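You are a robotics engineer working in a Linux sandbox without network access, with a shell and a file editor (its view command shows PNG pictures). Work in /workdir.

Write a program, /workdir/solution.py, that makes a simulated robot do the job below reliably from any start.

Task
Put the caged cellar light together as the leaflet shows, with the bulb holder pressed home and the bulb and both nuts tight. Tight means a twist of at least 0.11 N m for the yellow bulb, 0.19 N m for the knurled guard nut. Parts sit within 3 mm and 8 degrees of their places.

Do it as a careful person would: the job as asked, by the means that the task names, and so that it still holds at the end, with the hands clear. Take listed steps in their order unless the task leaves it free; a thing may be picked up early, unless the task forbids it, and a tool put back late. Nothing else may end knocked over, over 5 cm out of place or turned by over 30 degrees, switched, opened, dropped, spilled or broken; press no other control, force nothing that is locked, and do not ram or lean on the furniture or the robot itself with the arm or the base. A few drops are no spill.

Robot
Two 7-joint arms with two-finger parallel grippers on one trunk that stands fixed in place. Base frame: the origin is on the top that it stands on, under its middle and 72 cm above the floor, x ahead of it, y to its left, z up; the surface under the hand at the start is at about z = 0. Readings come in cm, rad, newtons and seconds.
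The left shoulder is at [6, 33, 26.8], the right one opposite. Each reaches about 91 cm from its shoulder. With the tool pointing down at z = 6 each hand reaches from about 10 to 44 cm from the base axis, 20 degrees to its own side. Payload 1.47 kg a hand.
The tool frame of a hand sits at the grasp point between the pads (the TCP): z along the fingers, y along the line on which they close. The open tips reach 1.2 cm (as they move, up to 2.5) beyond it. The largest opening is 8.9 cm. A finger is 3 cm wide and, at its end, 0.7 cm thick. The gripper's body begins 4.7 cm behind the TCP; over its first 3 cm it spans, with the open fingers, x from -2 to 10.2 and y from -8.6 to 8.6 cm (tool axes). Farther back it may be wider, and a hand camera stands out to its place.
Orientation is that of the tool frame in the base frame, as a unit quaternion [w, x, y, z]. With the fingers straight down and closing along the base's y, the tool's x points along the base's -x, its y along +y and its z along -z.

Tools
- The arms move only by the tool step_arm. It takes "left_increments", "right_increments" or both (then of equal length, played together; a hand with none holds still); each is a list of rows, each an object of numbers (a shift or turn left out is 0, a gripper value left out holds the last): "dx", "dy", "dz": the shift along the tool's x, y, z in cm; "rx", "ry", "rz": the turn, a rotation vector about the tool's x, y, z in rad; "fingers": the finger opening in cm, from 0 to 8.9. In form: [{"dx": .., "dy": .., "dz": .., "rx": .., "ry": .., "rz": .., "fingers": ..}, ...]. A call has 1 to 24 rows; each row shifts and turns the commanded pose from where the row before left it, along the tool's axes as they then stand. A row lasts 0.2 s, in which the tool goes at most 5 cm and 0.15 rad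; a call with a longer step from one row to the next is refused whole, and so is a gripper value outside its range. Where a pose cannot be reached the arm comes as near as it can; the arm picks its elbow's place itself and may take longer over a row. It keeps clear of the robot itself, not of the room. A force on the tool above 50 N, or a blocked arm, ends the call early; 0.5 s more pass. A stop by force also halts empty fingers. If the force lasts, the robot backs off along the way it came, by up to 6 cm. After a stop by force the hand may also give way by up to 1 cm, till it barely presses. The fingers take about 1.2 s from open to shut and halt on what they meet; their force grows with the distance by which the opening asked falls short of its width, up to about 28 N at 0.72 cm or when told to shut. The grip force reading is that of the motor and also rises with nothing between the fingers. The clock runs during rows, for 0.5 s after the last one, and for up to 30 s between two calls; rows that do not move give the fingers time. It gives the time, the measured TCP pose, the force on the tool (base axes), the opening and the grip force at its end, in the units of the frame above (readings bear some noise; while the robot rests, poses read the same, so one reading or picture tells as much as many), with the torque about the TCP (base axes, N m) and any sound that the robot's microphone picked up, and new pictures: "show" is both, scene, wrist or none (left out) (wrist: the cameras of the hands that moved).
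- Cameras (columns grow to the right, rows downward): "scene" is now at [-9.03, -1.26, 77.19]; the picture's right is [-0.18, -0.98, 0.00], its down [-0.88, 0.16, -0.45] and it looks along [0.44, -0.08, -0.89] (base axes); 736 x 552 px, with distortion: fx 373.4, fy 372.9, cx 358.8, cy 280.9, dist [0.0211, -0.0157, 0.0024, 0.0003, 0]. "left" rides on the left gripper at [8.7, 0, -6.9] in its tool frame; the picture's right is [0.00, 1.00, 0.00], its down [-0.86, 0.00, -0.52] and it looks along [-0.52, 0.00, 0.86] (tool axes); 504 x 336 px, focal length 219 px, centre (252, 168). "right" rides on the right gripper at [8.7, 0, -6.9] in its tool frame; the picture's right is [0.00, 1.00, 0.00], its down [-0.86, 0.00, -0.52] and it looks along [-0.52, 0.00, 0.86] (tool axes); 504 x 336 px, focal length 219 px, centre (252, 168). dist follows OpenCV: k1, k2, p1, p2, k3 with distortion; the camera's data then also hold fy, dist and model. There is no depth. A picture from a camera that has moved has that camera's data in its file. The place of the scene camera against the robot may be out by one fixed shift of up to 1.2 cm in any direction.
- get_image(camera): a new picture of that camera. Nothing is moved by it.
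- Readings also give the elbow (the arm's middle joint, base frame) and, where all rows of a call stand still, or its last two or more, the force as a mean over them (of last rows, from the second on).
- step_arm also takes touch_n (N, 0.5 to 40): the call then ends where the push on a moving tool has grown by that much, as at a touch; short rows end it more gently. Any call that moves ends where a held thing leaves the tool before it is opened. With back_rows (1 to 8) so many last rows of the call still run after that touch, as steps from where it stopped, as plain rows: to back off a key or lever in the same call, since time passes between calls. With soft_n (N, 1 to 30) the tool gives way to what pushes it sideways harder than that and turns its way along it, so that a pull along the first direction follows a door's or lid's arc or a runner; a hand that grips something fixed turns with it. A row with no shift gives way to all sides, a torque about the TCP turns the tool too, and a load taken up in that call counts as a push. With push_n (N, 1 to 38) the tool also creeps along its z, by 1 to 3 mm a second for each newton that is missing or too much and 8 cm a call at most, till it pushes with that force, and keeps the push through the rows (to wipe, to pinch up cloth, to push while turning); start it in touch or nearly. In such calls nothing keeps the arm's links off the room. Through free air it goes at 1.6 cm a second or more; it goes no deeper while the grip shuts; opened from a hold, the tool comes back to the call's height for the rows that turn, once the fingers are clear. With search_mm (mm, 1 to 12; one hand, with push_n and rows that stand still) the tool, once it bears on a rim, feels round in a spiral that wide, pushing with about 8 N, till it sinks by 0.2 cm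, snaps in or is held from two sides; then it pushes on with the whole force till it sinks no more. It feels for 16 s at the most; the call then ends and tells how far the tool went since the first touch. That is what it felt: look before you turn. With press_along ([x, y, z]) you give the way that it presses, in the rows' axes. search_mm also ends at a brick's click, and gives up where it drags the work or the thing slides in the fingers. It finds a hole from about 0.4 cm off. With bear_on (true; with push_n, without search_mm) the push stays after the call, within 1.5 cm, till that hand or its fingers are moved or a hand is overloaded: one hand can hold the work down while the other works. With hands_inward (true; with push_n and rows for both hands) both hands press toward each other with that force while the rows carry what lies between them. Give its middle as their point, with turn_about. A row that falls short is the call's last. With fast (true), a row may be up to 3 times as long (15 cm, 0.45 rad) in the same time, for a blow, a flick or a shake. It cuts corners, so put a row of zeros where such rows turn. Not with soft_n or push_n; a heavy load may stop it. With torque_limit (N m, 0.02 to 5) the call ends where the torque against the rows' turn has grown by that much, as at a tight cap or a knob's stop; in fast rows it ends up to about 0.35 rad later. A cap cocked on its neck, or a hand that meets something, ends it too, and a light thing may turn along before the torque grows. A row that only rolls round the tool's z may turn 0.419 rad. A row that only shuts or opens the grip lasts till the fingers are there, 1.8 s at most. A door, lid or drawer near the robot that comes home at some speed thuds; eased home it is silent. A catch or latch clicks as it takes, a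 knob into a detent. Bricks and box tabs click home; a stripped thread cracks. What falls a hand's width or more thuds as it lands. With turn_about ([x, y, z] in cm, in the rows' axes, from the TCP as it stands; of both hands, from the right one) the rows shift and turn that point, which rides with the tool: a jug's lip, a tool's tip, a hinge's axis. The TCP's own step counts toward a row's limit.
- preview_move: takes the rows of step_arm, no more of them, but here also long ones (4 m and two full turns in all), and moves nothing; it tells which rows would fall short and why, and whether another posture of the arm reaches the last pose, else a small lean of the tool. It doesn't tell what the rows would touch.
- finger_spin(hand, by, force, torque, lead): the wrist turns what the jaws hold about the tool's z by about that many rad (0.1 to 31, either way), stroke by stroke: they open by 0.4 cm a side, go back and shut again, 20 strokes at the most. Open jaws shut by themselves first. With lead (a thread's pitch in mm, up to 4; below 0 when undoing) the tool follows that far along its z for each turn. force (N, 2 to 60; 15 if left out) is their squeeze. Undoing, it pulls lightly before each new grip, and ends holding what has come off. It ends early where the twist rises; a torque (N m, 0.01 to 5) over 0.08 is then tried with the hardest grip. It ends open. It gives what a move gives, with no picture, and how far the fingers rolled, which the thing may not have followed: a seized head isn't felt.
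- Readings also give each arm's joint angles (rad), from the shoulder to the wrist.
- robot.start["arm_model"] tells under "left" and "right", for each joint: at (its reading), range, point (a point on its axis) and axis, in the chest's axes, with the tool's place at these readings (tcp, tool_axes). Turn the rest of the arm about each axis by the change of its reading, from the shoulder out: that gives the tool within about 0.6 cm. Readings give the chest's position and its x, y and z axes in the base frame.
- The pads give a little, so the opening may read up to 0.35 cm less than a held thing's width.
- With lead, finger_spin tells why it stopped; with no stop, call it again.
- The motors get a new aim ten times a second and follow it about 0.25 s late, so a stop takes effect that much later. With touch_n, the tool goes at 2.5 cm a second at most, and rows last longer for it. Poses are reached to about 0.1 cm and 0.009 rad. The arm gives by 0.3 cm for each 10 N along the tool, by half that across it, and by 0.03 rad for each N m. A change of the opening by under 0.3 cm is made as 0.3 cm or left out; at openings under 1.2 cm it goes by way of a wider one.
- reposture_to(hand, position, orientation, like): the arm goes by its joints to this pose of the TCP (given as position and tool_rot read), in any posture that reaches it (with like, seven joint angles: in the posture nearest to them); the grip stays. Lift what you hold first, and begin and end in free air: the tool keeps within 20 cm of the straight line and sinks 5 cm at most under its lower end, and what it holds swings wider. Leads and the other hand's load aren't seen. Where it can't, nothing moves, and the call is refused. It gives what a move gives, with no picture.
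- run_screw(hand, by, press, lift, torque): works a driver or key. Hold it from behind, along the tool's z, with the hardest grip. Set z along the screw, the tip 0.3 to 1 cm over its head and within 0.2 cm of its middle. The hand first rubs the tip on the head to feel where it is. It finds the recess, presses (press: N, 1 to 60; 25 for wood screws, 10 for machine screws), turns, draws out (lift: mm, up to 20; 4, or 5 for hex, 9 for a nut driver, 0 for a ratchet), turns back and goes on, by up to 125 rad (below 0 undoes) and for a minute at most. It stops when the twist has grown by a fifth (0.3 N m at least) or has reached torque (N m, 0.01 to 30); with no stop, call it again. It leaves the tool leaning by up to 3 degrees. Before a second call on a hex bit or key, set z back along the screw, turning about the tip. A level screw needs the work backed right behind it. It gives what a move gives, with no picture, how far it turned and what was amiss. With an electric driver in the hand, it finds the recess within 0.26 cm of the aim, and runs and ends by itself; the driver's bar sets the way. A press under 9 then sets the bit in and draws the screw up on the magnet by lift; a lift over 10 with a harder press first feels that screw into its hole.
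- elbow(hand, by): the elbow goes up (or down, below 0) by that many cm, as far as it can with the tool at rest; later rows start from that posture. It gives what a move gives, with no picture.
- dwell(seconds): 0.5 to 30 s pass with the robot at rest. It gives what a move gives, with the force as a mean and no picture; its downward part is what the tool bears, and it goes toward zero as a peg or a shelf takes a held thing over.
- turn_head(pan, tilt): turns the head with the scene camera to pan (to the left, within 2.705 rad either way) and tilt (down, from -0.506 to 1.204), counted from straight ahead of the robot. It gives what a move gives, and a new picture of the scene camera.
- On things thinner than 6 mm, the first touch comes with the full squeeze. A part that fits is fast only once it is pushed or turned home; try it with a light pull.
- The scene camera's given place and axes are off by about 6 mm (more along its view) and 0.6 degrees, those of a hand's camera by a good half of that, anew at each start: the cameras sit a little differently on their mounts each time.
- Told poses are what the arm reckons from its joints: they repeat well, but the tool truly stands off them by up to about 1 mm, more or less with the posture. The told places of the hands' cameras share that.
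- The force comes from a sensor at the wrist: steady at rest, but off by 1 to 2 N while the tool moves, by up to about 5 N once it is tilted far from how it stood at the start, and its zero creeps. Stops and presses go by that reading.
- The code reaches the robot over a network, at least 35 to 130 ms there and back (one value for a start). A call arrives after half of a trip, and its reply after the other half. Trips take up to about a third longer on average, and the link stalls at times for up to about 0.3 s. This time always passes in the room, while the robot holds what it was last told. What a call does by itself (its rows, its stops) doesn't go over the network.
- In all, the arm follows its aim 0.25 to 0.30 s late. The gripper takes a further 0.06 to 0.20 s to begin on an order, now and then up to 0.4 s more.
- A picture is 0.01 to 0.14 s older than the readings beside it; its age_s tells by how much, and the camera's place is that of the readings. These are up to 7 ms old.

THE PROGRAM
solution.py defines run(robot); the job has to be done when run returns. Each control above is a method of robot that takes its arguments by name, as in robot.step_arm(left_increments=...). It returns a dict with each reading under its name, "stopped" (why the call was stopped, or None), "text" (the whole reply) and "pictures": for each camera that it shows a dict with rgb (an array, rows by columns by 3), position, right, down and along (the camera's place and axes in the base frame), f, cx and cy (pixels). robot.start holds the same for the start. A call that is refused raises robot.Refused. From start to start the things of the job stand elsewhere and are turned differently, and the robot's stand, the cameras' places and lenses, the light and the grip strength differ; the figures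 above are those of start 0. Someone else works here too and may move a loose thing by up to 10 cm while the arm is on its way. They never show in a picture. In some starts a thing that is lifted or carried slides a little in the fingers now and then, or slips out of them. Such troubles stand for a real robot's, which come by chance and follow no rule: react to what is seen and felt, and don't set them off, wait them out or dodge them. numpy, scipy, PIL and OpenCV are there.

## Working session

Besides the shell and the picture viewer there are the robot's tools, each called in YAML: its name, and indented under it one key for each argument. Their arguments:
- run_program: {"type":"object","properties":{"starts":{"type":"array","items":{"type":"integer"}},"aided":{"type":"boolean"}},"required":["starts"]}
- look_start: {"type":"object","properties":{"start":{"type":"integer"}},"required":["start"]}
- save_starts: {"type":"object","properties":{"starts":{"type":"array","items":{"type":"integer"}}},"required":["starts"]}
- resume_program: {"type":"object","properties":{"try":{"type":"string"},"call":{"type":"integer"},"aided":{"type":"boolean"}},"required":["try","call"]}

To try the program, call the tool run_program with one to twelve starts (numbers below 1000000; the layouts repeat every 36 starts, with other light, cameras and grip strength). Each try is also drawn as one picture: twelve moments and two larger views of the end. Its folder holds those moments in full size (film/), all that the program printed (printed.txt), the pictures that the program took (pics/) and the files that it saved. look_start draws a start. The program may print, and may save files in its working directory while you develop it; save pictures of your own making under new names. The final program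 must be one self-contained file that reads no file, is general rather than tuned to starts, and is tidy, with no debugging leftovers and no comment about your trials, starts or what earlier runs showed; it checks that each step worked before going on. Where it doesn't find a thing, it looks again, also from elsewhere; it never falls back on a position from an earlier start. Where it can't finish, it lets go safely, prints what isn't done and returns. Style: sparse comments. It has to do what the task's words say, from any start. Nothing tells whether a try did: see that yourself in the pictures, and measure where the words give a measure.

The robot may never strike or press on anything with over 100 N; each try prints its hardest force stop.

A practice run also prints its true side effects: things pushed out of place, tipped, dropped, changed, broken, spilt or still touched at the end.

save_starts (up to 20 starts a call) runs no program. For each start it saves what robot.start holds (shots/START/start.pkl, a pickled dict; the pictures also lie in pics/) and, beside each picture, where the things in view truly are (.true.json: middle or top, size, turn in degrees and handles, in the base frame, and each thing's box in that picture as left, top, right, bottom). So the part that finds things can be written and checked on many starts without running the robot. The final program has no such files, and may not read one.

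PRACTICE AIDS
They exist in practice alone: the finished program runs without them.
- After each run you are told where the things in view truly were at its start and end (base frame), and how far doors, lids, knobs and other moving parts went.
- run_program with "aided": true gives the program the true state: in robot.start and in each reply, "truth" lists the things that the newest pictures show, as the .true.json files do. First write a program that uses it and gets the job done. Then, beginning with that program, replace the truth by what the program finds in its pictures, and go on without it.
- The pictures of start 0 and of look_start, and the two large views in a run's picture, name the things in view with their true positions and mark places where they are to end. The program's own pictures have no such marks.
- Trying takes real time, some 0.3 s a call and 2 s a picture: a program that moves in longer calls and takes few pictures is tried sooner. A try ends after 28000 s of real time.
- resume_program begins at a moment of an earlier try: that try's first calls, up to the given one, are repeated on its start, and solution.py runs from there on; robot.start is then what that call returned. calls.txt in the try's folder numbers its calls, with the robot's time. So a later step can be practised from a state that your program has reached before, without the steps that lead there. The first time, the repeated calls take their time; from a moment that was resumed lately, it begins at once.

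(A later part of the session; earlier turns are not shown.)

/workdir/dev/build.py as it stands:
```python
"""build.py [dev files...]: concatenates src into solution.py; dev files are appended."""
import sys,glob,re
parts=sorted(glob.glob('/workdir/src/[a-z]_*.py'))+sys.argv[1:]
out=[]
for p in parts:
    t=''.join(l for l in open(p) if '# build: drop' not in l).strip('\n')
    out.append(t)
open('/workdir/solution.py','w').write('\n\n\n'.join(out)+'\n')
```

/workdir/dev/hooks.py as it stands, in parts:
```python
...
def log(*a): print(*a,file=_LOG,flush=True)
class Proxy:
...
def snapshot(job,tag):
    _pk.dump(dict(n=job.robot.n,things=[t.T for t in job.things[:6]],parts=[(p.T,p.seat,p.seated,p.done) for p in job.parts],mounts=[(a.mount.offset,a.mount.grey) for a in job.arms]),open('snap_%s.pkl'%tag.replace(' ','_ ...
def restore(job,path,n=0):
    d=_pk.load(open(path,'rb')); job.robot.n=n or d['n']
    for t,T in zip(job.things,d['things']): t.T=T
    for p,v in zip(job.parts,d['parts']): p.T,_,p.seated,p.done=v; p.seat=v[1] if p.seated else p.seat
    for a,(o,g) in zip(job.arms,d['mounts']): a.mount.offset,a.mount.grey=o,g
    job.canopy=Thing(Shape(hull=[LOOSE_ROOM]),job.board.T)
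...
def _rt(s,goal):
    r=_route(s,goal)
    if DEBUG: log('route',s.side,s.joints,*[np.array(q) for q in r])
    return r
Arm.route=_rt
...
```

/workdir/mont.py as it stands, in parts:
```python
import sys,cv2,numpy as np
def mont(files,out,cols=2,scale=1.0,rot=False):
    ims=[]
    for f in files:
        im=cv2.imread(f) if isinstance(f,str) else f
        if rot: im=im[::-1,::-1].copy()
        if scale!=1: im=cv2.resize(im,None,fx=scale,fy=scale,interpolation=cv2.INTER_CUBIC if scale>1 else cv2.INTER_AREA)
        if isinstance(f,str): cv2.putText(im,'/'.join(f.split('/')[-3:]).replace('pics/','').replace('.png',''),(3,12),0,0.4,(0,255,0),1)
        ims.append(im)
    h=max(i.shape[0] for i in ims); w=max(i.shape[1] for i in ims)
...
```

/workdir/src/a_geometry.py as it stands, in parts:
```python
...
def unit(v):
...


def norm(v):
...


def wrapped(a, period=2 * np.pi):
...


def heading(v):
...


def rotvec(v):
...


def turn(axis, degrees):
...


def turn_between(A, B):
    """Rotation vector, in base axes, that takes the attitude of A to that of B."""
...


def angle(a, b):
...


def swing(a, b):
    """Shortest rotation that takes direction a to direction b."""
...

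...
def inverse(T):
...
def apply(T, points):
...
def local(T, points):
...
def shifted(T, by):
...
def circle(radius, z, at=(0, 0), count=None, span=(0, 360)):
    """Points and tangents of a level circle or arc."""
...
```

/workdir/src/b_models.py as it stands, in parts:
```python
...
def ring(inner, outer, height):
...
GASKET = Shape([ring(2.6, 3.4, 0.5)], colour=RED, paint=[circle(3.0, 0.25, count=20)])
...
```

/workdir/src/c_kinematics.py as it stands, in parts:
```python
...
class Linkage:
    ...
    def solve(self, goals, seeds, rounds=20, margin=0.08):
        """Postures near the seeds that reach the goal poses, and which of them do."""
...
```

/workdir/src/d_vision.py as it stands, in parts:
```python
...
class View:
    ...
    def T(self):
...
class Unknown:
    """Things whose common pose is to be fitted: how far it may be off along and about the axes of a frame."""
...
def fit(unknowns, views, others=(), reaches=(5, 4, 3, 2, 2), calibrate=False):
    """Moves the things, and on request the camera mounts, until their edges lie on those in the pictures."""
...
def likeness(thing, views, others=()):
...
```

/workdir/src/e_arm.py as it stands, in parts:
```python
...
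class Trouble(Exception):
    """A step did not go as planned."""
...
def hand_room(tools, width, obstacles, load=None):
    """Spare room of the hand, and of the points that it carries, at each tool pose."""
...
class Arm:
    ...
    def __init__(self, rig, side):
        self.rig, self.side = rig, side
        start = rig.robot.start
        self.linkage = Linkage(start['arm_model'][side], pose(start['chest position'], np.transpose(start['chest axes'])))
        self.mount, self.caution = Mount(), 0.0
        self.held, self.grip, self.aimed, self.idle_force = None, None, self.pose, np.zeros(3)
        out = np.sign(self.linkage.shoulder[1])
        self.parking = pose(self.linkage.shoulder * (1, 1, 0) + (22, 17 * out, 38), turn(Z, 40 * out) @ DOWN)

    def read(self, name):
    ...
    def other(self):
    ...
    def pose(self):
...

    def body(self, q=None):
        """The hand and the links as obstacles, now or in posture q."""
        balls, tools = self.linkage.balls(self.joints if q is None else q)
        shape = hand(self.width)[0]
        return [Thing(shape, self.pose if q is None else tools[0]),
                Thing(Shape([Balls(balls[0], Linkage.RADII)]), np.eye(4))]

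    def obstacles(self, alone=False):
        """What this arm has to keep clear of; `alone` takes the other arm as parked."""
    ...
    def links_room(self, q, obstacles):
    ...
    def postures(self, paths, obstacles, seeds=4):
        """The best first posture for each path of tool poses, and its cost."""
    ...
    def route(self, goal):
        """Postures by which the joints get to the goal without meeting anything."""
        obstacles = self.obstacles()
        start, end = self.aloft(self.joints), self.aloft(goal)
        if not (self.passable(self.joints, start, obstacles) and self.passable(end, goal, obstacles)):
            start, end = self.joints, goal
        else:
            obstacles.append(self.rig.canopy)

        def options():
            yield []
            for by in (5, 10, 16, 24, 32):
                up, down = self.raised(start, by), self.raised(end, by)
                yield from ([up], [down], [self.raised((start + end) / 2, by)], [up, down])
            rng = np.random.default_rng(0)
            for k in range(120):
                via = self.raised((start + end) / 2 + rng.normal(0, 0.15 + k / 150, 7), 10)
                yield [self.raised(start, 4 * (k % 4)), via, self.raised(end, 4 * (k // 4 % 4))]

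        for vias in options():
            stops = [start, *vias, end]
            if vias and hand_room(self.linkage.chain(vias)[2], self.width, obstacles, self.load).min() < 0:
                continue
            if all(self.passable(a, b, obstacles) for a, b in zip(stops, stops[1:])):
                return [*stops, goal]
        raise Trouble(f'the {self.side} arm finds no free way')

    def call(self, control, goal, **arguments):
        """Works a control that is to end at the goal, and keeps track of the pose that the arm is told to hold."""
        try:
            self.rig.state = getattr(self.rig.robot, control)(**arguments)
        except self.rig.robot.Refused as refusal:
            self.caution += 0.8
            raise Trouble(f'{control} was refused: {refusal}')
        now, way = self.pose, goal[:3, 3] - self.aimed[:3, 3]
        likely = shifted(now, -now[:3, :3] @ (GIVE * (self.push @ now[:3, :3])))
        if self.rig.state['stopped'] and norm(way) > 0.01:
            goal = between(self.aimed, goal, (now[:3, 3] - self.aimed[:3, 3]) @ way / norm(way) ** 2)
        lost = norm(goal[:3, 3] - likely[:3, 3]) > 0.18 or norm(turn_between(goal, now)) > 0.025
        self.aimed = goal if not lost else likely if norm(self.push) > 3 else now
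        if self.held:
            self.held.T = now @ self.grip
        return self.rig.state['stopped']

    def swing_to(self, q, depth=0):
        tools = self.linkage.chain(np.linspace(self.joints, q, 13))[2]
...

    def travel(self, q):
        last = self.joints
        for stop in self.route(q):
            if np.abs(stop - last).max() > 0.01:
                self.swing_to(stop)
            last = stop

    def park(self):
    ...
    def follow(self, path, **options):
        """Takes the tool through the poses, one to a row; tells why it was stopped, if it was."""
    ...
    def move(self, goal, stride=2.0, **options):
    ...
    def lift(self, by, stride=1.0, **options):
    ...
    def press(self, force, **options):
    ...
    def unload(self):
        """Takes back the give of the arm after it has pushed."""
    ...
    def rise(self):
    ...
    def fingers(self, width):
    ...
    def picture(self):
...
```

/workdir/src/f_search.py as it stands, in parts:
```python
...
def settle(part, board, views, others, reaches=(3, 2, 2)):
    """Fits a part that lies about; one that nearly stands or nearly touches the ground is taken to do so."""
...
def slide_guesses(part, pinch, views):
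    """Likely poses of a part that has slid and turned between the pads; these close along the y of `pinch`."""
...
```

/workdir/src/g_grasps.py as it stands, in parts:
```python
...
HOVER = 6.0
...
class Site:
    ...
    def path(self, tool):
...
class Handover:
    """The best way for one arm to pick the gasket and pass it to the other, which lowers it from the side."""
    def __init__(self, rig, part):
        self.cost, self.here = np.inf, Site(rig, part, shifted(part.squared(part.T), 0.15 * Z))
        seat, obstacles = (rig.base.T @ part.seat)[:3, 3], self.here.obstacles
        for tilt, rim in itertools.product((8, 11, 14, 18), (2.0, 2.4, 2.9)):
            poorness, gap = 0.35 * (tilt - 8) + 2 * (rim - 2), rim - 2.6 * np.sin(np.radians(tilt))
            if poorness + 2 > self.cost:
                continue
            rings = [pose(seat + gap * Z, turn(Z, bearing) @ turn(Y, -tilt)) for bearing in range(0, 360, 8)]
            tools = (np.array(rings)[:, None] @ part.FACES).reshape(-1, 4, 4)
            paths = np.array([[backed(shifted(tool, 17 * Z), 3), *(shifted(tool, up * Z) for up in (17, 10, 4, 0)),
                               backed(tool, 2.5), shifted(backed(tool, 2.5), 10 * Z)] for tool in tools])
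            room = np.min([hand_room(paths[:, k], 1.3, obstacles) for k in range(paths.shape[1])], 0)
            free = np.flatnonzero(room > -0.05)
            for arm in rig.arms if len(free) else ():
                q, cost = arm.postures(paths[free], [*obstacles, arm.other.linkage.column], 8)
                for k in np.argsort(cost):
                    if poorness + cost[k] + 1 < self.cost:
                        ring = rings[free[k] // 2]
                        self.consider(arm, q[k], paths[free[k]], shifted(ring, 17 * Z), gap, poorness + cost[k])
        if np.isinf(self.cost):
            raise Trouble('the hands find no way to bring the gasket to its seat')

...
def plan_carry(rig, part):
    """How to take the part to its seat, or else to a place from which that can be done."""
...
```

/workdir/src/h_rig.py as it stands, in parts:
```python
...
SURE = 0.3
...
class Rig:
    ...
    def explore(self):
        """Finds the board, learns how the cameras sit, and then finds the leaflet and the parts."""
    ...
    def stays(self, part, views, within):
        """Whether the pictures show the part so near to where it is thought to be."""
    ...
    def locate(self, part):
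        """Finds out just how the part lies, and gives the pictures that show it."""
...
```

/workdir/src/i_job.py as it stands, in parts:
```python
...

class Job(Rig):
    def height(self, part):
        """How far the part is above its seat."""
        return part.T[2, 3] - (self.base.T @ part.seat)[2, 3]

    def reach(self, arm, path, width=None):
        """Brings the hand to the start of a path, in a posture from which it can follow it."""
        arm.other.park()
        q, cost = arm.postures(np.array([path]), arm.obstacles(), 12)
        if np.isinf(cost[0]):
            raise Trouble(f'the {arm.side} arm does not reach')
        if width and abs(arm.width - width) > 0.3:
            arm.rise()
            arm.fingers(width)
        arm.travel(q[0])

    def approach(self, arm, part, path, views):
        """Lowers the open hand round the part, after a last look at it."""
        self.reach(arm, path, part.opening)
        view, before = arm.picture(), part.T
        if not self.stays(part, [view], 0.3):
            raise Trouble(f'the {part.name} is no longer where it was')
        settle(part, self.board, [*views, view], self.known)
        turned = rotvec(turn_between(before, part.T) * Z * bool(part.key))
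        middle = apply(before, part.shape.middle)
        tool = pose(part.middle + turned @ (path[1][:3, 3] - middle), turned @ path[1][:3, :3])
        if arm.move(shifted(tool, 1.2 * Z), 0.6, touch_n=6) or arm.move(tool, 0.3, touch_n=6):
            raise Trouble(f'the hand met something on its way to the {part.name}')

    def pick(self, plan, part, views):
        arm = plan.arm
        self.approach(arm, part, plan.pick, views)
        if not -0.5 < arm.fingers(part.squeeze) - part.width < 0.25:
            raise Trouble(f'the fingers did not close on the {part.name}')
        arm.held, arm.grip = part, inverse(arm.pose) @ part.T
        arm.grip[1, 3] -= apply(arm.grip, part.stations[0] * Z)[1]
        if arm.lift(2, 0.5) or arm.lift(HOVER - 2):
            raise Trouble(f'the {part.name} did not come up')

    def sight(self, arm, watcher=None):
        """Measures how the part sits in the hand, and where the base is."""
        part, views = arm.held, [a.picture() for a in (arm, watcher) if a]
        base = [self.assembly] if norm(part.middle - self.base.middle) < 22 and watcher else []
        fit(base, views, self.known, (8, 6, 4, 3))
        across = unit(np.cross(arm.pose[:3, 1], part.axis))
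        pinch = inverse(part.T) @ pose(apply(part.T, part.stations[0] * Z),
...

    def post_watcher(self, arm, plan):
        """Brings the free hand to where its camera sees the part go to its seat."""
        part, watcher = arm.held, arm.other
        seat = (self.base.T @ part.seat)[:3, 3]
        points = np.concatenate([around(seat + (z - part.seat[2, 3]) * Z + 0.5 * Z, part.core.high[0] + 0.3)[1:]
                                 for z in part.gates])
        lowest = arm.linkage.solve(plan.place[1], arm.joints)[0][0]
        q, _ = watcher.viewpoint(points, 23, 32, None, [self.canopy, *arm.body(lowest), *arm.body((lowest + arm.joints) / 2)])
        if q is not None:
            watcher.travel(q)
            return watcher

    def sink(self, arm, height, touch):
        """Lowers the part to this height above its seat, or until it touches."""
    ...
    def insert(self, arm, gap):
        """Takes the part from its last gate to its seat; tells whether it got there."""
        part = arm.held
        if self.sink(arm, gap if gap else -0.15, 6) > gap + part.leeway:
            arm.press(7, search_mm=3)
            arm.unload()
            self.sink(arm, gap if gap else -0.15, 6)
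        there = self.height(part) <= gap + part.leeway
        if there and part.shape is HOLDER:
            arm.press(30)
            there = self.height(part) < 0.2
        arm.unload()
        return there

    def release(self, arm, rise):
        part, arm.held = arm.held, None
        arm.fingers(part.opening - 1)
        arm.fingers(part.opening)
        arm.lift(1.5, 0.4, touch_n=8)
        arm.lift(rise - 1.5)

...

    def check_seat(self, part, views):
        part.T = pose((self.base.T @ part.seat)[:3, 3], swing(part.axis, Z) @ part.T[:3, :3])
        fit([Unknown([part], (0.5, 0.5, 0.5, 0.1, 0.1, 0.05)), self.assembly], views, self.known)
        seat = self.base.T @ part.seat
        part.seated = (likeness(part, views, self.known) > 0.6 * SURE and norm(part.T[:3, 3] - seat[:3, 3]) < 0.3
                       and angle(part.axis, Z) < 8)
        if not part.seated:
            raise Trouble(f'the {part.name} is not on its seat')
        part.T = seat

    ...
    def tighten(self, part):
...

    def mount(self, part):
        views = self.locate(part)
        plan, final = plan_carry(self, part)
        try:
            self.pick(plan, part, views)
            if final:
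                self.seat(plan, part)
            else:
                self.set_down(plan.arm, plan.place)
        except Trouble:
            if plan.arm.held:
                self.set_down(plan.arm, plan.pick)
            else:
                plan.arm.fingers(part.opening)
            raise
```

```bash
cd /workdir && python - <<'E'
s=open('src/g_grasps.py').read()
s=s.replace('''                for k in np.argsort(cost):
''','''                cost += [0.012 * angle(-tool[:3, 2], (arm.linkage.shoulder - seat) * (1, 1, 0)) for tool in tools[free]]
                for k in np.argsort(cost):
''')
open('src/g_grasps.py','w').write(s)

s=open('src/e_arm.py').read()
s=s.replace("self.held, self.grip, self.aimed, self.idle_force = None, None, self.pose, np.zeros(3)","self.held, self.grip, self.span = None, None, 0.0\n        self.aimed, self.idle_force = self.pose, np.zeros(3)")
s=s.replace('''    def body(self, q=None):''','''    def hold(self, part, grip):
        """Notes that the fingers have shut on the part; they centre it and square it to the grip that was meant."""
        self.held, self.span = part, self.width
        self.grip = shifted(grip, (local(self.pose, part.middle) - apply(grip, part.shape.middle)) * (1, 0, 1))
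        part.T = self.pose @ self.grip

    def lose(self):
        part, self.held = self.held, None
        part.T = None
        raise Trouble(f'the {part.name} has left the hand')

    def body(self, q=None):''')
s=s.replace('''            self.held.T = now @ self.grip
        return''','''            self.held.T = now @ self.grip
            if self.width < 0.55 * self.span or 'left the tool' in (self.rig.state['stopped'] or ''):
                self.lose()
        return''')
open('src/e_arm.py','w').write(s)

s=open('src/i_job.py').read()
a=s.index('    def reach('); b=s.index('    def post_watcher(')
s=s[:a]+'''    def reach(self, arm, path, width=None):
        """Brings the hand to the start of a path, in a posture from which it can follow it."""
        if not arm.other.held:
            arm.other.park()
        q, cost = arm.postures(np.array([path]), arm.obstacles(), 12)
        if np.isinf(cost[0]):
            raise Trouble(f'the {arm.side} arm does not reach')
        if width and abs(arm.width - width) > 0.3:
            arm.rise()
            arm.fingers(width)
        arm.travel(q[0])

    def pick(self, arm, plan, part, views):
        """Lowers the open hand round the part, after a last look at it, and lifts it."""
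        self.reach(arm, plan.pick, part.opening)
        view, planned = arm.picture(), plan.here.T
        if not self.stays(part, [view], 0.3):
            raise Trouble(f'the {part.name} is no longer where it was')
        settle(part, self.board, [*views, view], self.known)
        R = rotvec(turn_between(planned, part.T) * Z * bool(part.key)) @ planned[:3, :3]
        grip = inverse(plan.pick[1]) @ planned
        if part.shape is GASKET:
            grip = shifted(grip, grip[2, :3] * 0)
        tool = pose(part.middle - R @ part.shape.middle, R) @ inverse(grip)
        if arm.move(shifted(tool, 1.2 * Z), 0.6, touch_n=6) or arm.move(tool, 0.3, touch_n=5):
            arm.unload()
        if norm(arm.pose[:3, 3] - tool[:3, 3]) > 0.3:
            raise Trouble(f'the hand met something on its way to the {part.name}')
        if not -0.5 < arm.fingers(0) - part.width < 0.25:
            raise Trouble(f'the fingers did not close on the {part.name}')
        arm.hold(part, grip)
        if arm.lift(2, 0.5) or arm.lift(HOVER - 2):
            raise Trouble(f'the {part.name} did not come up')

    def sight(self, arm, watcher=None):
        """Measures how the part sits in the hand, and where the base is."""
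        part, views = arm.held, [a.picture() for a in (arm, watcher) if a]
        base = [self.assembly] if norm(part.middle - self.base.middle) < 22 and watcher else []
        fit(base, views, self.known, (8, 6, 4, 3))
        pinch = inverse(part.T) @ pose(apply(part.T, part.stations[0] * Z), arm.pose[:3, :3])
        guesses = [(part.T, (0.15, 0.05, 0.15, 0.005, 0.008, 0.005), 1.15),
                   *((T, (0.3, 0.08, 0.3, 0.02, 0.08, 0.02), 1) for T in slide_guesses(part, part.T @ pinch, views))]
        found = []
        for part.T, slack, favour in guesses:
            fit([Unknown([part], slack, part.T @ pinch), *base], views, self.known)
            found.append((favour * likeness(part, views, self.known), part.T))
        score, part.T = max(found, key=lambda pair: pair[0])
        if score < 0.7 * SURE:
            raise Trouble(f'the {part.name} is not seen in the hand')
        arm.grip = inverse(arm.pose) @ part.T

    def aim(self, arm, height, axis):
        """The tool pose that holds the part along the axis at this height above its seat."""
        part, seat = arm.held, self.base.T @ arm.held.seat
        R = swing(part.axis, axis) @ part.T[:3, :3]
        if part.key:
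            R = turn(Z, wrapped(heading(seat[:, 0]) - heading(R[:, 0]), 180)) @ R
        return pose(seat[:3, 3] + height * Z, R) @ inverse(arm.grip)

    def line_up(self, arm, watcher, height, axis):
        """Brings the part to this height over its seat, and corrects its place until the pictures agree."""
        goal = self.aim(arm, height, axis)
        for _ in range(4):
            if arm.move(goal, 0.6, touch_n=6):
                return
            self.sight(arm, watcher)
            last, goal = goal @ arm.grip, self.aim(arm, height, axis)
            wanted = goal @ arm.grip
            if norm(wanted[:2, 3] - last[:2, 3]) < 0.08 and norm(turn_between(wanted, last)) < 0.08 / arm.held.size + 0.006:
                break
        arm.move(goal, 0.6, touch_n=6)

    def pass_on(self, giver, ring, path, width):
        """Holds the gasket at pose `ring`, where the other hand comes in along the path and takes it over."""
        part, taker = giver.held, giver.other
        giver.move(self.aim(giver, ring[2, 3] - part.seat[2, 3], ring[:3, 2]), 0.6)
        self.reach(taker, path, width + 1.5)
        self.sight(giver, taker)
        shift = pose(part.T[:3, 3], swing(ring[:3, 2], part.axis) @ ring[:3, :3]) @ inverse(ring)
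        if taker.move(shift @ path[0]) or taker.move(shift @ path[1], 0.3, touch_n=5) or abs(taker.fingers(0) - width) > 0.35:
            taker.fingers(width + 1.5)
            taker.move(path[0], 0.6)
            raise Trouble(f'the {taker.side} hand did not get hold of the {part.name}')
        self.release(giver, -4 * giver.pose[:3, 2], giver.span + 1.4)
        taker.hold(part, inverse(path[1]) @ ring)

'''+s[b:]
s=s.replace("        if part.shape is GASKET:\n            grip = shifted(grip, grip[2, :3] * 0)\n","")
s=s.replace("lowest = arm.linkage.solve(plan.place[1], arm.joints)[0][0]","lowest = arm.linkage.solve(min(plan.place, key=lambda tool: tool[2, 3]), arm.joints)[0][0]")
s=s.replace('''        if self.sink(arm, gap if gap else -0.15, 6) > gap + part.leeway:
            arm.press(7, search_mm=3)
            arm.unload()
            self.sink(arm, gap if gap else -0.15, 6)
''','''        if gap:
            return self.sink(arm, gap, 3) < gap + part.leeway
        if self.sink(arm, -0.15, 6) > part.leeway:
            arm.press(7, search_mm=3)
            arm.unload()
            self.sink(arm, -0.15, 6)
''').replace("there = self.height(part) <= gap + part.leeway","there = self.height(part) <= part.leeway")
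a=s.index('    def release('); b=s.index('    def check_seat(')
s=s[:a]+'''    def release(self, arm, away, opening):
        arm.held = None
        arm.fingers(min(arm.span + 0.75, opening))
        if opening > arm.span + 1:
            arm.fingers(opening)
        clear = shifted(arm.aimed, away)
        arm.move(shifted(arm.aimed, 1.5 * unit(away)), 0.4, touch_n=8)
        arm.move(clear, 1.0)

    def set_down(self, arm, path):
        self.reach(arm, path)
        arm.move(path[1], 0.3, touch_n=5)
        arm.unload()
        self.release(arm, HOVER * Z, arm.held.opening)

    def seat(self, plan, part):
        arm = plan.arm
        watcher = self.post_watcher(arm, plan)
        self.sight(arm, watcher)
        for gate in part.gates:
            self.line_up(arm, watcher, gate - part.seat[2, 3], plan.axis)
        for _ in range(3):
            if self.insert(arm, plan.gap):
                break
            arm.lift(max(part.gates[-1] - part.seat[2, 3] - self.height(part), 0.6), 0.4)
            self.sight(arm, watcher)
            self.line_up(arm, watcher, self.height(part), plan.axis)
        else:
            arm.lift(plan.place[0][2, 3] - arm.pose[2, 3], 0.6)
            raise Trouble(f'the {part.name} does not go to its seat')
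        self.release(arm, plan.away, 1.3 if plan.gap else part.opening)
        self.check_seat(part, [a.picture() for a in (arm, watcher) if a])

'''+s[b:]
a=s.index('    def mount(')
s=s[:a]+'''    def mount(self, part):
        views = self.locate(part)
        plan, final = plan_carry(self, part)
        try:
            self.pick(plan.arm, plan, part, views)
            if final:
                self.reach(plan.arm, plan.place)
                self.seat(plan, part)
            else:
                self.set_down(plan.arm, plan.place)
        except Trouble:
            if plan.arm.held:
                self.set_down(plan.arm, plan.pick)
            else:
                plan.arm.fingers(part.opening)
            raise

    def mount_gasket(self, part):
        views = self.locate(part)
        plan = Handover(self, part)
        try:
            self.pick(plan.giver, plan, part, views)
            self.reach(plan.giver, plan.offer[::-1])
            self.sight(plan.giver)
            self.pass_on(plan.giver, plan.ring, plan.place, part.THICKNESS)
            self.seat(plan, part)
        except Trouble:
            if plan.arm.held:
                self.pass_on(plan.arm, plan.ring, plan.offer, part.width)
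            if plan.giver.held:
                self.set_down(plan.giver, plan.pick)
            raise
'''
open('src/i_job.py','w').write(s)
s=open('dev/hooks.py').read()
s+='''
_H=Handover.__init__
def _hi(s,rig,part):
    _H(s,rig,part); log('HANDOVER taker',s.arm.side,'cost %.1f tilt %.0f gap %.2f bearing %.0f'%(s.cost,angle(s.axis,Z),s.gap,heading(s.away)),'cpu %.0f'%_tm.process_time())
Handover.__init__=_hi
_ins=Job.insert
def _insert(s,arm,gap):
    r=_ins(s,arm,gap)
    if DEBUG: s.sight(arm,arm.other)
    return r
Job.insert=_insert
'''
open('dev/hooks.py','w').write(s)
E
cat > dev/r4.py <<'E'
DEBUG=0
def run(robot):
    job=Job(Proxy(robot)); restore(job,'/workdir/runs/022_start21/snap_bulb_tight.pkl')
    try:
        for part in job.parts[3:]:
            if not part.seated: (job.mount_gasket if part.shape is GASKET else job.mount)(part); snapshot(job,part.name)
            if part.torque: job.tighten(part); snapshot(job,part.name+' tight')
    except Exception: log(_tb.format_exc()[-900:]); print('EXC')
E
python dev/build.py dev/hooks.py dev/r4.py
```

```text
(no output)
```

resume_program:
  try: "runs/022_start21"
  call: 195

```text
start 21: the program ran to its end; ended at 488 s after 56 calls; force stops 0; side effects: none; picture: runs/038_start21/film.png
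truly, at the start (base frame, cm): copper collar middle [43.6, -23.5, 0.8], turned 114.0 degrees; globe gasket middle [26.2, 13.8, 2.3], turned -90.0 degrees; glass globe middle [16.4, -1.9, 5.6], turned 15.0 degrees; wire guard middle [36.0, 9.0, 7.7], turned -90.0 degrees; porcelain bulb holder middle [36.2, -26.0, 4.2], turned -90.0 degrees; yellow bulb middle [43.1, -37.7, 1.7], turned 40.0 degrees; knurled guard nut middle [22.6, -42.7, 0.8], turned -17.0 degrees; knurled guard nut middle [37.4, -40.5, 2.0], turned 155.0 degrees; light base middle [31.8, -11.0, 3.9], turned -90.0 degrees; light parts board middle [31.2, -11.0, 1.6], turned -90.0 degrees; cellar light leaflet middle [59.5, -6.8, 13.3], turned -90.0 degrees
truly, at the end (base frame, cm): copper collar middle [31.3, -11.1, 7.1], turned -160.0 degrees; globe gasket middle [31.2, -11.1, 4.5], turned -9.0 degrees; glass globe middle [16.4, -1.9, 5.6], turned 15.0 degrees; wire guard middle [36.1, 8.8, 7.7], turned -90.0 degrees; porcelain bulb holder middle [31.3, -11.1, 6.5], turned -93.0 degrees; yellow bulb middle [31.3, -11.1, 10.5], turned -64.0 degrees; knurled guard nut middle [22.6, -42.7, 0.8], turned -17.0 degrees; knurled guard nut middle [37.5, -40.7, 2.0], turned 155.0 degrees; light base middle [31.9, -11.1, 3.9], turned -93.0 degrees; light parts board middle [31.3, -11.2, 1.6], turned -90.0 degrees; cellar light leaflet middle [59.5, -6.8, 13.3], turned -90.0 degrees; fan cap middle [25.5, 41.4, 1.6], turned -90.0 degrees; fan wheel middle [31.5, 40.3, 2.2], turned -90.0 degrees; slide carrier middle [37.0, 39.3, 3.3], turned 0.0 degrees; projector base middle [29.3, 61.7, 5.9], turned -90.0 degrees; projector lamp middle [34.8, 31.3, 4.6], turned -90.0 degrees
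EXC
```

```bash
cd /workdir; cut -c1-210 runs/038_start21/log.txt
```

```text
  #196 t401 repost l   [28.41 17.57 21.96] F [-0.1 -0.5 -0.4] Tz 0.000 w 5.8 
  #198 t403 repost l   [28.29 17.37 20.79] F [-0.5  0.1 -0.1] Tz 0.020 w 5.8 
  #199 t404 repost l   [28.31 17.37 13.31] F [-0.4  0.2 -0.5] Tz 0.020 w 5.8 
  #201 t406 repost l   [28.34 17.39 20.87] F [-0.3  0.3  0.2] Tz 0.010 w 5.8 
  #202 t408 repost l   [27.94 13.11 19.05] F [-0.3 -0.1 -0.3] Tz -0.010 w 5.8 
  #203 t409 repost l   [27.91 13.2  14.  ] F [-0.1 -0.2 -0.6] Tz -0.010 w 5.8 
search gasket 2 [26.34 13.6   2.02] tilt 0.1 yaw -0.0 0.63
LOCATED gasket [26.34 13.59  2.  ] tilt 0.0 yaw -0.0 like 0.63 o001 cpu 6
HANDOVER taker right cost 2.7 tilt 8 gap 1.64 bearing -176 cpu 7
  #205 t414 repost l   [27.9  13.22 19.02] F [-0.3 -0.3 -0.5] Tz -0.020 w 5.8 
  #206 t415 step_a l 1  [27.88 13.23 18.98] F [-0.3 -0.2 -0.4] Tz -0.020 w 2.92 
  #207 t418 repost l   [27.04 10.9  20.61] F [-0.1 -0.8 -0.3] Tz -0.010 w 2.92 
  #208 t420 repost l   [27.09 10.97 10.6 ] F [-0.1 -0.6 -0.2] Tz 0.000 w 2.92 
  #210 t423 step_a l 9 {'touch_n': 6} [27.05 10.9   5.68] F [ 0.  -1.5 -1.1] Tz 0.000 w 2.92 
  #211 t424 step_a l 5 {'touch_n': 5} [27.05 10.89  4.47] F [-0.1 -0.8 -0.2] Tz 0.000 w 2.92 
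  #212 t426 step_a l 1  [27.05 10.89  4.51] F [-0.2 -0.6 -0.2] Tz 0.000 w 1.2 
  #213 t427 step_a l 5  [27.08 10.96  6.49] F [-0.6 -1.3  0.5] Tz 0.000 w 1.2 
  #214 t429 step_a l 5  [27.03 10.95 10.51] F [-0.2 -0.7 -0.6] Tz -0.010 w 1.2 
  #215 t430 repost l   [26.95 10.96 20.49] F [-0.1 -0.6 -0.8] Tz -0.010 w 1.2 
  #216 t433 repost l   [ 34.36 -10.91  24.95] F [-0.1 -0.6 -0.5] Tz -0.010 w 1.2 
SIGHT gasket rel [ 0.05 -0.04 18.72] tilt 8.3 yaw 80.5 grip [0.01 2.72 2.39] 0.2 like [0.46] base [ 31.28 -11.1    0.03] -1.5 [0.43] o002
  #218 t434 step_a l 1  [ 34.31 -10.86  24.98] F [-0.1 -0.5 -0.1] Tz -0.010 w 1.2 
  #219 t436 step_a r 1  [ 28.   -49.96  37.98] F [-0.4  0.4  0.2] Tz 0.020 w 1.96 
  #220 t438 repost r   [ 28.02 -49.97  54.06] F [-0.2  0.3  0.4] Tz 0.010 w 1.96 
  #221 t440 repost r   [ 23.19 -11.66  40.28] F [-2.6  0.7 -0.5] Tz -0.150 w 1.96 
  #222 t442 repost r   [ 23.19 -11.65  24.26] F [-2.5  0.7 -0.8] Tz -0.160 w 1.96 
SIGHT gasket rel [-0.04  0.   18.6 ] tilt 8.2 yaw 81.8 grip [0.05 2.76 2.44] 0.5 like [0.42 0.41] base [ 31.31 -11.18   0.03] -2.8 [0.52 0.34] o003
  #225 t446 step_a r 1  [ 23.16 -11.68  24.3 ] F [-2.5  0.5 -0.5] Tz -0.140 w 1.96 
  #226 t448 step_a r 11 {'touch_n': 5} [ 26.07 -11.56  23.86] F [-2.6  0.4 -0.8] Tz -0.120 w 1.96 
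  #227 t450 step_a r 1  [ 26.08 -11.56  23.86] F [-2.6  0.2 -0.7] Tz -0.130 w 0.52 
  #228 t451 step_a l 1  [ 34.32 -10.89  24.89] F [-0.1 -0.1 -0.7] Tz -0.010 w 1.92 
  #229 t452 step_a l 1  [ 34.32 -10.89  24.89] F [-0.1  0.  -0.7] Tz -0.010 w 2.6 
  #230 t453 step_a l 4 {'touch_n': 8} [ 34.47 -10.8   26.34] F [-0.1 -0.1 -0.6] Tz -0.020 w 2.6 
  #231 t454 step_a l 3  [ 34.89 -10.86  28.85] F [-0.3 -0.2 -0.7] Tz -0.010 w 2.6 
  #232 t456 repost l   [ 34.94 -10.72  33.8 ] F [ 0.3  0.1 -1.1] Tz 0.000 w 2.6 
  #233 t458 repost l   [37.8  -5.72 24.47] F [-0.6  0.9 -0.2] Tz 0.080 w 2.6 
SIGHT gasket rel [-0.17 -0.16 18.62] tilt 8.5 yaw -173.6 grip [0.   0.26 5.18] 90.4 like [0.31 0.31] base [ 31.33 -11.09   0.03] -2.6 [0.4  0.54] o004
  #236 t464 step_a r 13 {'touch_n': 6} [ 26.19 -11.4   16.63] F [-2.8  0.8 -0.1] Tz -0.180 w 0.48 
SIGHT gasket rel [-0.05  0.05 11.4 ] tilt 8.7 yaw -173.6 grip [-0.    0.28  5.14] 90.8 like [0.33 0.59] base [ 31.28 -11.13   0.02] -2.4 [0.29 0.49] o005
  #239 t468 step_a r 1 {'touch_n': 6} [ 26.19 -11.4   16.63] F [-2.6  0.6 -0.5] Tz -0.160 w 0.48 
  #240 t472 step_a r 11 {'touch_n': 6} [ 26.17 -11.47  10.22] F [-2.4  0.8 -0.8] Tz -0.170 w 0.48 
SIGHT gasket rel [-0.01  0.03  4.97] tilt 8.4 yaw -173.6 grip [-0.05  0.33  5.22] 90.9 like [0.32 0.46] base [ 31.3  -11.12   0.02] -2.4 [0.24 0.46] o006
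  #243 t474 step_a r 1 {'touch_n': 6} [ 26.07 -11.43  10.2 ] F [-2.4  0.7 -0.6] Tz -0.150 w 0.48 
  #244 t477 step_a r 10 {'touch_n': 3} [ 26.05 -11.51   7.47] F [-2.7  0.7 -0.7] Tz -0.180 w 0.48 
  #245 t479 step_a r 6 {'touch_n': 3} [ 26.08 -11.51   6.8 ] F [-3.   0.7 -0.4] Tz -0.160 w 0.48 
  #246 t480 step_a r 1  [ 26.08 -11.51   6.79] F [-3.   0.5 -0.7] Tz -0.130 w 1.2 
  #247 t482 step_a r 4 {'touch_n': 8} [ 24.6  -11.66   7.06] F [-2.5  0.7 -0.6] Tz -0.160 w 1.2 
  #248 t483 step_a r 2  [ 23.6  -11.66   7.24] F [-2.6  0.5 -0.5] Tz -0.140 w 1.2 
SEAT gasket [-0.15 -0.06 -0.13] tilt 0.7 yaw -173.9 like 0.45 o007
SNAP gasket call 250
  #251 t488 repost l   [27.97 50.03 38.05] F [ 0.1 -0.6 -0.6] Tz 0.000 w 2.6 
TROUBLE the right arm finds no free way
n.py", line 1953, in run
    if not part.seated: (job.mount_gasket if part.shape is GASKET else job.mount)(part); snapshot(job,part.name)
                        ~~~~~~~~~~~~~~~~~~~~~~~~~~~~~~~~~~~~~~~~~~~~~~~~~~~~~~~~~^^^^^^
  File "solution.py", line 1815, in mount
    views = self.locate(part)
  File "solution.py", line 1883, in g
    t0=_tm.process_time(); r=f(self,*a,**k)
                             ~^^^^^^^^^^^^^
  File "solution.py", line 1599, in locate
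    views = self.look(points, 25, 62)
  File "solution.py", line 1511, in look
    arm.travel(q)
    ~~~~~~~~~~^^^
  File "solution.py", line 1024, in travel
    for stop in self.route(q):
                ~~~~~~~~~~^^^
  File "solution.py", line 1930, in _rt
    r=_route(s,goal)
  File "solution.py", line 987, in route
    raise Trouble(f'the {self.side} arm finds no free way')
<run_path>.Trouble: the right arm finds no free way
```

```bash
cd /workdir && python - <<'E'
s=open('src/e_arm.py').read()
s=s.replace('''    def travel(self, q):
        last = self.joints
        for stop in self.route(q):
''','''    def back_out(self):
        """Leaves a tight place in a straight line, the way that keeps most room."""
        back, obstacles = -self.aimed[:3, 2], self.obstacles()
        ways = [Z, back, unit(Z + back), *unit(circle(1, 1.5, count=8)[0])]
        paths = np.array([[shifted(self.aimed, by * way) for by in np.arange(0.5, 8.1, 0.5)] for way in ways])
        room = np.array([hand_room(path, self.width, obstacles, self.load) for path in paths])
        q, fine = self.linkage.solve(paths[:, -1], np.tile(self.joints, (len(ways), 1)))
        merit = 3 * np.minimum(room.min(1), 0.3) + np.minimum(room[:, -1], self.links_room(q, obstacles)) + np.array(ways)[:, 2]
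        self.follow(paths[(merit - 9 * ~fine).argmax()], touch_n=8)

    def travel(self, q):
        route = self.route(q)
        for _ in range(2):
            if route is None:
                self.back_out()
                route = self.route(q)
        if route is None:
            raise Trouble(f'the {self.side} arm finds no free way')
        last = self.joints
        for stop in route:
''').replace('''                return [*stops, goal]
        raise Trouble(f'the {self.side} arm finds no free way')
''','''                return [*stops, goal]
''')
open('src/e_arm.py','w').write(s)
s=open('src/i_job.py').read()
s=s.replace('''        self.release(arm, plan.away, 1.3 if plan.gap else part.opening)
''','''        self.release(arm, plan.away, 1.3 if plan.gap else part.opening)
        if plan.gap:
            arm.lift(10)
''')
open('src/i_job.py','w').write(s)
s=open('dev/hooks.py').read()
s=s.replace('''    if DEBUG: log('route',s.side,s.joints,*[np.array(q) for q in r])
''','''    if r is None: log('NO ROUTE',s.side,s.joints,goal); dump(s.rig,'route',goal=goal,side=s.side)
''')
s+='''
def dump(job,tag,**k):
    st=lambda r:{a:b for a,b in r.items() if a not in('pictures','truth')}
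    _pk.dump(dict(k,start=st(job.robot.start),state=st(job.state),things=[t.T for t in job.things[:6]],parts=[(p.T,p.seat,p.seated,p.done) for p in job.parts],mounts=[(a.mount.offset,a.mount.grey) for a in job.arms],n=job.robot.n,
        held=[(a.held and job.parts.index(a.held),a.grip,a.caution) for a in job.arms]),open('dump_%s_%d.pkl'%(tag,job.robot.n),'wb'))
'''
open('dev/hooks.py','w').write(s)
E
sed -i "s#runs/022_start21/snap_bulb_tight.pkl#runs/038_start21/snap_gasket.pkl#" dev/r4.py; python dev/build.py dev/hooks.py dev/r4.py; tail -8 runs/038_start21/calls.txt
```

```text
244 477.0 s step_arm
245 478.9 s step_arm
246 480.4 s step_arm
247 481.8 s step_arm
248 482.8 s step_arm
249 483.1 s get_image
250 483.1 s get_image
251 488.5 s reposture_to
```

resume_program:
  try: "runs/038_start21"
  call: 250

```text
start 21: the program ran to its end; ended at 625 s after 65 calls; force stops 0; side effects: none; picture: runs/039_start21/film.png
truly, at the start (base frame, cm): copper collar middle [43.6, -23.5, 0.8], turned 114.0 degrees; globe gasket middle [26.2, 13.8, 2.3], turned -90.0 degrees; glass globe middle [16.4, -1.9, 5.6], turned 15.0 degrees; wire guard middle [36.0, 9.0, 7.7], turned -90.0 degrees; porcelain bulb holder middle [36.2, -26.0, 4.2], turned -90.0 degrees; yellow bulb middle [43.1, -37.7, 1.7], turned 40.0 degrees; knurled guard nut middle [22.6, -42.7, 0.8], turned -17.0 degrees; knurled guard nut middle [37.4, -40.5, 2.0], turned 155.0 degrees; light base middle [31.8, -11.0, 3.9], turned -90.0 degrees; light parts board middle [31.2, -11.0, 1.6], turned -90.0 degrees; cellar light leaflet middle [59.5, -6.8, 13.3], turned -90.0 degrees
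truly, at the end (base frame, cm): copper collar middle [31.3, -11.1, 7.1], turned -160.0 degrees; globe gasket middle [31.2, -11.1, 4.5], turned -9.0 degrees; glass globe middle [31.2, -11.1, 10.3], turned 28.0 degrees; wire guard middle [33.4, 7.4, 7.7], turned -93.0 degrees; porcelain bulb holder middle [31.3, -11.1, 6.5], turned -93.0 degrees; yellow bulb middle [31.3, -11.1, 10.5], turned -64.0 degrees; knurled guard nut middle [22.6, -42.7, 0.8], turned -17.0 degrees; knurled guard nut middle [37.5, -40.7, 2.0], turned 155.0 degrees; light base middle [31.9, -11.1, 3.9], turned -93.0 degrees; projector lamp middle [34.8, 31.3, 4.6], turned -90.0 degrees; barrel holder middle [44.0, 31.3, 4.0], turned -90.0 degrees; light parts board middle [31.3, -11.2, 1.6], turned -90.0 degrees; knurled hood nut middle [26.5, 30.0, 1.8], turned -90.0 degrees; cellar light leaflet middle [59.5, -6.8, 13.3], turned -90.0 degrees; projector parts board middle [36.0, 35.8, 1.4], turned -90.0 degrees; knurled hood nut middle [26.5, 35.6, 1.8], turned -90.0 degrees
EXC
```

```bash
cd /workdir && cut -c1-210 runs/039_start21/log.txt
```

```text
  #251 t489 repost l   [28.   50.05 38.03] F [ 0.1 -0.6 -0.7] Tz 0.010 w 2.6 
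NO ROUTE right [ 1.83  0.36  0.03  2.84 -1.36  1.45 -1.51] [ 1.67 -0.66 -0.31  2.63 -0.27  1.09 -2.3 ]
  #252 t501 step_a r 16 {'touch_n': 8} [ 23.62 -11.65  15.23] F [-3.   0.7 -0.3] Tz -0.160 w 1.2 
  #253 t503 repost r   [ 23.66 -11.66  22.76] F [-2.7  0.9 -1. ] Tz -0.210 w 1.2 
  #254 t505 repost r   [ 23.62 -11.62  30.82] F [-2.9  0.6 -0.6] Tz -0.150 w 1.2 
  #255 t506 repost r   [ 21.92 -13.74  26.22] F [-1.1  0.3 -0.6] Tz -0.020 w 1.2 
  #256 t508 repost r   [14.51 -3.49 33.92] F [0.  0.  0.3] Tz 0.010 w 1.2 
  #257 t509 repost r   [14.5  -3.55 21.91] F [-0.1  0.3 -0.1] Tz 0.010 w 1.2 
  #259 t513 repost r   [14.5  -3.58 29.96] F [-0.4 -0.2  0.3] Tz 0.010 w 1.2 
  #260 t516 repost r   [ 21.28 -14.5   34.41] F [-0.5 -0.5  0.8] Tz -0.040 w 1.2 
  #261 t520 repost r   [ 23.55 -12.09  21.1 ] F [-1.3 -0.6  1. ] Tz -0.170 w 1.2 
  #262 t521 repost r   [ 23.51 -12.1   16.16] F [-1.  -0.7  1. ] Tz -0.150 w 1.2 
  #264 t522 repost r   [ 23.45 -12.08  21.19] F [-0.7 -0.4  1.2] Tz -0.110 w 1.2 
  #265 t523 repost r   [ 23.5  -12.1   26.16] F [-1.3 -0.9  1.2] Tz -0.190 w 1.2 
  #266 t528 repost r   [15.08  5.71 20.04] F [-0.8  0.3  0.6] Tz 0.090 w 1.2 
search globe 2 [16.5  -1.93  0.  ] tilt 0.2 yaw -0.0 0.44
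LOCATED globe [16.5  -1.93  0.  ] tilt 0.0 yaw -0.0 like 0.44 o001 cpu 18
PLAN globe left cost 0.5 gap 0.0 tilts 0 0 final cpu 20
  #268 t535 repost r   [ 36.99 -19.89  35.8 ] F [-0.4  0.8  0.9] Tz 0.060 w 1.2 
  #269 t537 repost r   [ 27.96 -50.02  37.95] F [-0.1  0.   0.2] Tz 0.020 w 1.2 
  #270 t539 step_a l 1  [28.02 50.03 38.03] F [ 0.3 -0.5 -0.8] Tz 0.010 w 7.56 
  #271 t541 repost l   [35.84 19.85 31.59] F [ 0.3 -0.9 -0.9] Tz 0.010 w 7.56 
  #272 t542 repost l   [16.48 -1.86 18.63] F [ 0.1 -0.1 -0.5] Tz 0.000 w 7.56 
  #273 t544 repost l   [16.5  -1.95 13.6 ] F [ 0.2 -0.5 -0.9] Tz 0.000 w 7.56 
  #275 t547 step_a l 8 {'touch_n': 6} [16.52 -1.92  8.75] F [ 0.1 -0.6 -0.7] Tz 0.010 w 7.56 
  #276 t549 step_a l 5 {'touch_n': 5} [16.49 -1.99  7.61] F [ 0.3 -0.5 -0.9] Tz 0.010 w 7.56 
  #277 t550 step_a l 1  [16.49 -1.98  7.63] F [-0.2 -0.5 -0.3] Tz 0.000 w 6.0 
  #278 t552 step_a l 4  [16.47 -1.9   9.56] F [ 0.1 -0.4 -2.7] Tz 0.000 w 6.0 
  #279 t554 step_a l 5  [16.5  -1.92 13.58] F [ 0.2 -0.4 -3. ] Tz 0.000 w 6.0 
  #280 t555 repost l   [16.5  -1.85 26.11] F [-0.1 -0.8 -2.3] Tz 0.000 w 6.0 
  #281 t556 repost l   [ 31.36 -11.14  25.04] F [ 0.  -0.5 -2.7] Tz 0.010 w 6.0 
  #282 t563 repost r   [ 42.34 -20.37  23.58] F [-1.1 -0.2  0.9] Tz -0.090 w 1.2 
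SIGHT globe rel [-0.1   0.06 12.76] tilt 0.4 yaw 15.1 grip [-0.02 -0.07  7.55] 0.3 like [0.43 0.21] base [ 31.36 -11.23   0.02] -2.4 [0.42 0.42] o002
  #285 t569 step_a l 4 {'touch_n': 6} [ 31.36 -11.16  22.92] F [ 0.2 -0.8 -2.6] Tz 0.010 w 6.0 
SIGHT globe rel [-0.   -0.01 10.65] tilt 0.4 yaw 15.2 grip [-0.01 -0.07  7.55] 0.3 like [0.38 0.2 ] base [ 31.36 -11.22   0.02] -2.4 [0.44 0.42] o003
  #288 t574 step_a l 1 {'touch_n': 6} [ 31.36 -11.15  22.97] F [ 0.2 -0.6 -2.7] Tz 0.000 w 6.0 
  #289 t577 step_a l 11 {'touch_n': 6} [ 31.32 -11.14  16.61] F [ 0.2 -0.7 -2.5] Tz 0.000 w 6.0 
SIGHT globe rel [-0.11  0.02  4.32] tilt 0.6 yaw 15.2 grip [ 0.01 -0.07  7.56] 0.2 like [0.36 0.31] base [ 31.35 -11.21   0.02] -2.4 [0.44 0.39] o004
  #292 t584 step_a l 1 {'touch_n': 6} [ 31.32 -11.13  16.54] F [ 0.  -0.6 -2.5] Tz 0.000 w 6.0 
  #293 t587 step_a l 13 {'touch_n': 6} [ 31.35 -11.09  12.84] F [ 0.1 -0.8 -2.7] Tz 0.010 w 6.0 
  #294 t589 step_a l 6 {'touch_n': 6} [ 31.4  -11.12  12.31] F [ 0.  -0.9  1. ] Tz 0.000 w 6.0 
  #295 t589 step_a l 1  [ 31.39 -11.09  12.32] F [ 0.3 -1.3 -2.3] Tz -0.010 w 6.0 
  #296 t590 step_a l 1  [ 31.39 -11.09  12.33] F [ 0.1 -0.6 -0.8] Tz 0.000 w 6.76 
  #297 t592 step_a l 1  [ 31.39 -11.09  12.32] F [ 0.2 -0.7 -0.6] Tz 0.000 w 7.56 
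  #298 t593 step_a l 4 {'touch_n': 8} [ 31.37 -11.11  13.86] F [ 0.3 -0.7 -0.8] Tz -0.010 w 7.56 
  #299 t596 step_a l 12  [ 31.39 -11.05  25.04] F [ 0.1 -0.8 -0.6] Tz -0.010 w 7.56 
SEAT globe [-0.01  0.06 -0.07] tilt 0.9 yaw 15.3 like 0.37 o005
SNAP globe call 301
  #302 t602 repost r   [ 27.99 -50.03  38.04] F [-0.6  0.6  0.2] Tz 0.020 w 1.2 
  #303 t604 repost l   [33.73  8.14 24.05] F [ 0.4 -1.3 -0.9] Tz 0.020 w 7.56 
  #305 t607 repost l   [34.57  0.43 23.06] F [ 0.6 -0.9 -1.3] Tz 0.060 w 7.56 
  #307 t610 repost l   [37.52 17.53 22.98] F [-0.7 -0.3  0.1] Tz 0.020 w 7.56 
search guard 2 [36.14  8.79  1.33] tilt 0.2 yaw 0.1 0.44
LOCATED guard [36.16  8.77  1.1 ] tilt 0.1 yaw 0.1 like 0.51 o006 cpu 43
PLAN guard left cost 1.1 gap 0.0 tilts 0 0 final cpu 44
  #309 t616 step_a l 1  [37.52 17.52 22.97] F [ 0.  -0.2 -0.5] Tz -0.020 w 3.76 
  #310 t617 repost l   [36.09  8.78 21.41] F [ 0.3 -1.4 -0.9] Tz 0.000 w 3.76 
  #312 t620 step_a l 8 {'touch_n': 6} [36.1   8.79 16.64] F [ 0.4 -1.  -0.9] Tz 0.000 w 3.76 
  #313 t622 step_a l 4 {'touch_n': 5} [36.16  8.76 15.48] F [ 0.4 -1.1 -0.6] Tz 0.000 w 3.76 
  #314 t623 step_a l 1  [36.16  8.76 15.48] F [ 0.3 -1.1 -0.8] Tz 0.000 w 0.0 
TROUBLE the fingers did not close on the guard
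  #315 t625 step_a l 1  [36.16  8.76 15.47] F [ 0.3 -1.1 -0.8] Tz 0.000 w 3.8 
Traceback (most recent call last):
  File "solution.py", line 1976, in run
    if not part.seated: (job.mount_gasket if part.shape is GASKET else job.mount)(part); snapshot(job,part.name)
                        ~~~~~~~~~~~~~~~~~~~~~~~~~~~~~~~~~~~~~~~~~~~~~~~~~~~~~~~~~^^^^^^
  File "solution.py", line 1836, in mount
    self.pick(plan.arm, plan, part, views)
    ~~~~~~~~~^^^^^^^^^^^^^^^^^^^^^^^^^^^^^
  File "solution.py", line 1662, in pick
    raise Trouble(f'the fingers did not close on the {part.name}')
<run_path>.Trouble: the fingers did not close on the guard
```

```bash
cd /workdir && ls runs/039_start21/pics | grep png | tail -4; python - <<'E'
s=open('src/i_job.py').read()
s=s.replace('''            else:
                plan.arm.fingers(part.opening)
            raise
''','''            raise
''')
s=s.replace('''            raise Trouble(f'the hand met something on its way to the {part.name}')
        if not -0.5 < arm.fingers(0) - part.width < 0.25:
            raise''','''            arm.move(plan.pick[0], 0.6)
            raise Trouble(f'the hand met something on its way to the {part.name}')
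        if not -0.5 < arm.fingers(0) - part.width < 0.25:
            arm.fingers(part.opening)
            arm.move(plan.pick[0], 0.6, touch_n=8)
            raise''')
s+='''
    def complete(self, part):
        """Mounts the part and, if it is to be tight, tightens it; a step that fails is begun again."""
        trouble = Trouble(f'the {part.name} was put down again and again')
        for _ in range(ATTEMPTS):
            try:
                if not part.seated:
                    self.mount_gasket(part) if part.shape is GASKET else self.mount(part)
                if part.seated:
                    if part.torque:
                        self.tighten(part)
                    part.done = True
                    return
            except Trouble as failure:
                trouble = failure
        raise trouble


def run(robot):
    job = Job(robot)
    try:
        job.explore()
        for part in job.parts:
            job.complete(part)
    except Trouble as trouble:
        print(f'Stopped because {trouble}. Not done:', ', '.join(part.name for part in job.parts if not part.done))
    for arm in job.arms:
        arm.park()
'''
s=s.replace("\n\nclass Job(Rig):","\nATTEMPTS = 8\n\n\nclass Job(Rig):")
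open('src/i_job.py','w').write(s)
E
cat > dev/r4.py <<'E'
DEBUG=0
def run(robot):
    job=Job(Proxy(robot)); restore(job,'/workdir/runs/039_start21/snap_globe.pkl')
    try:
        for part in job.parts[5:]:
            job.complete(part); snapshot(job,part.name)
    except Exception: log(_tb.format_exc()[-900:]); print('EXC')
E
python dev/build.py dev/hooks.py dev/r4.py; python mont.py /tmp/m.png 2 1 0 $(ls runs/039_start21/pics/*left.png | tail -2)
```

```text
350_left.png
352_left.png
354_left.png
357_left.png
```

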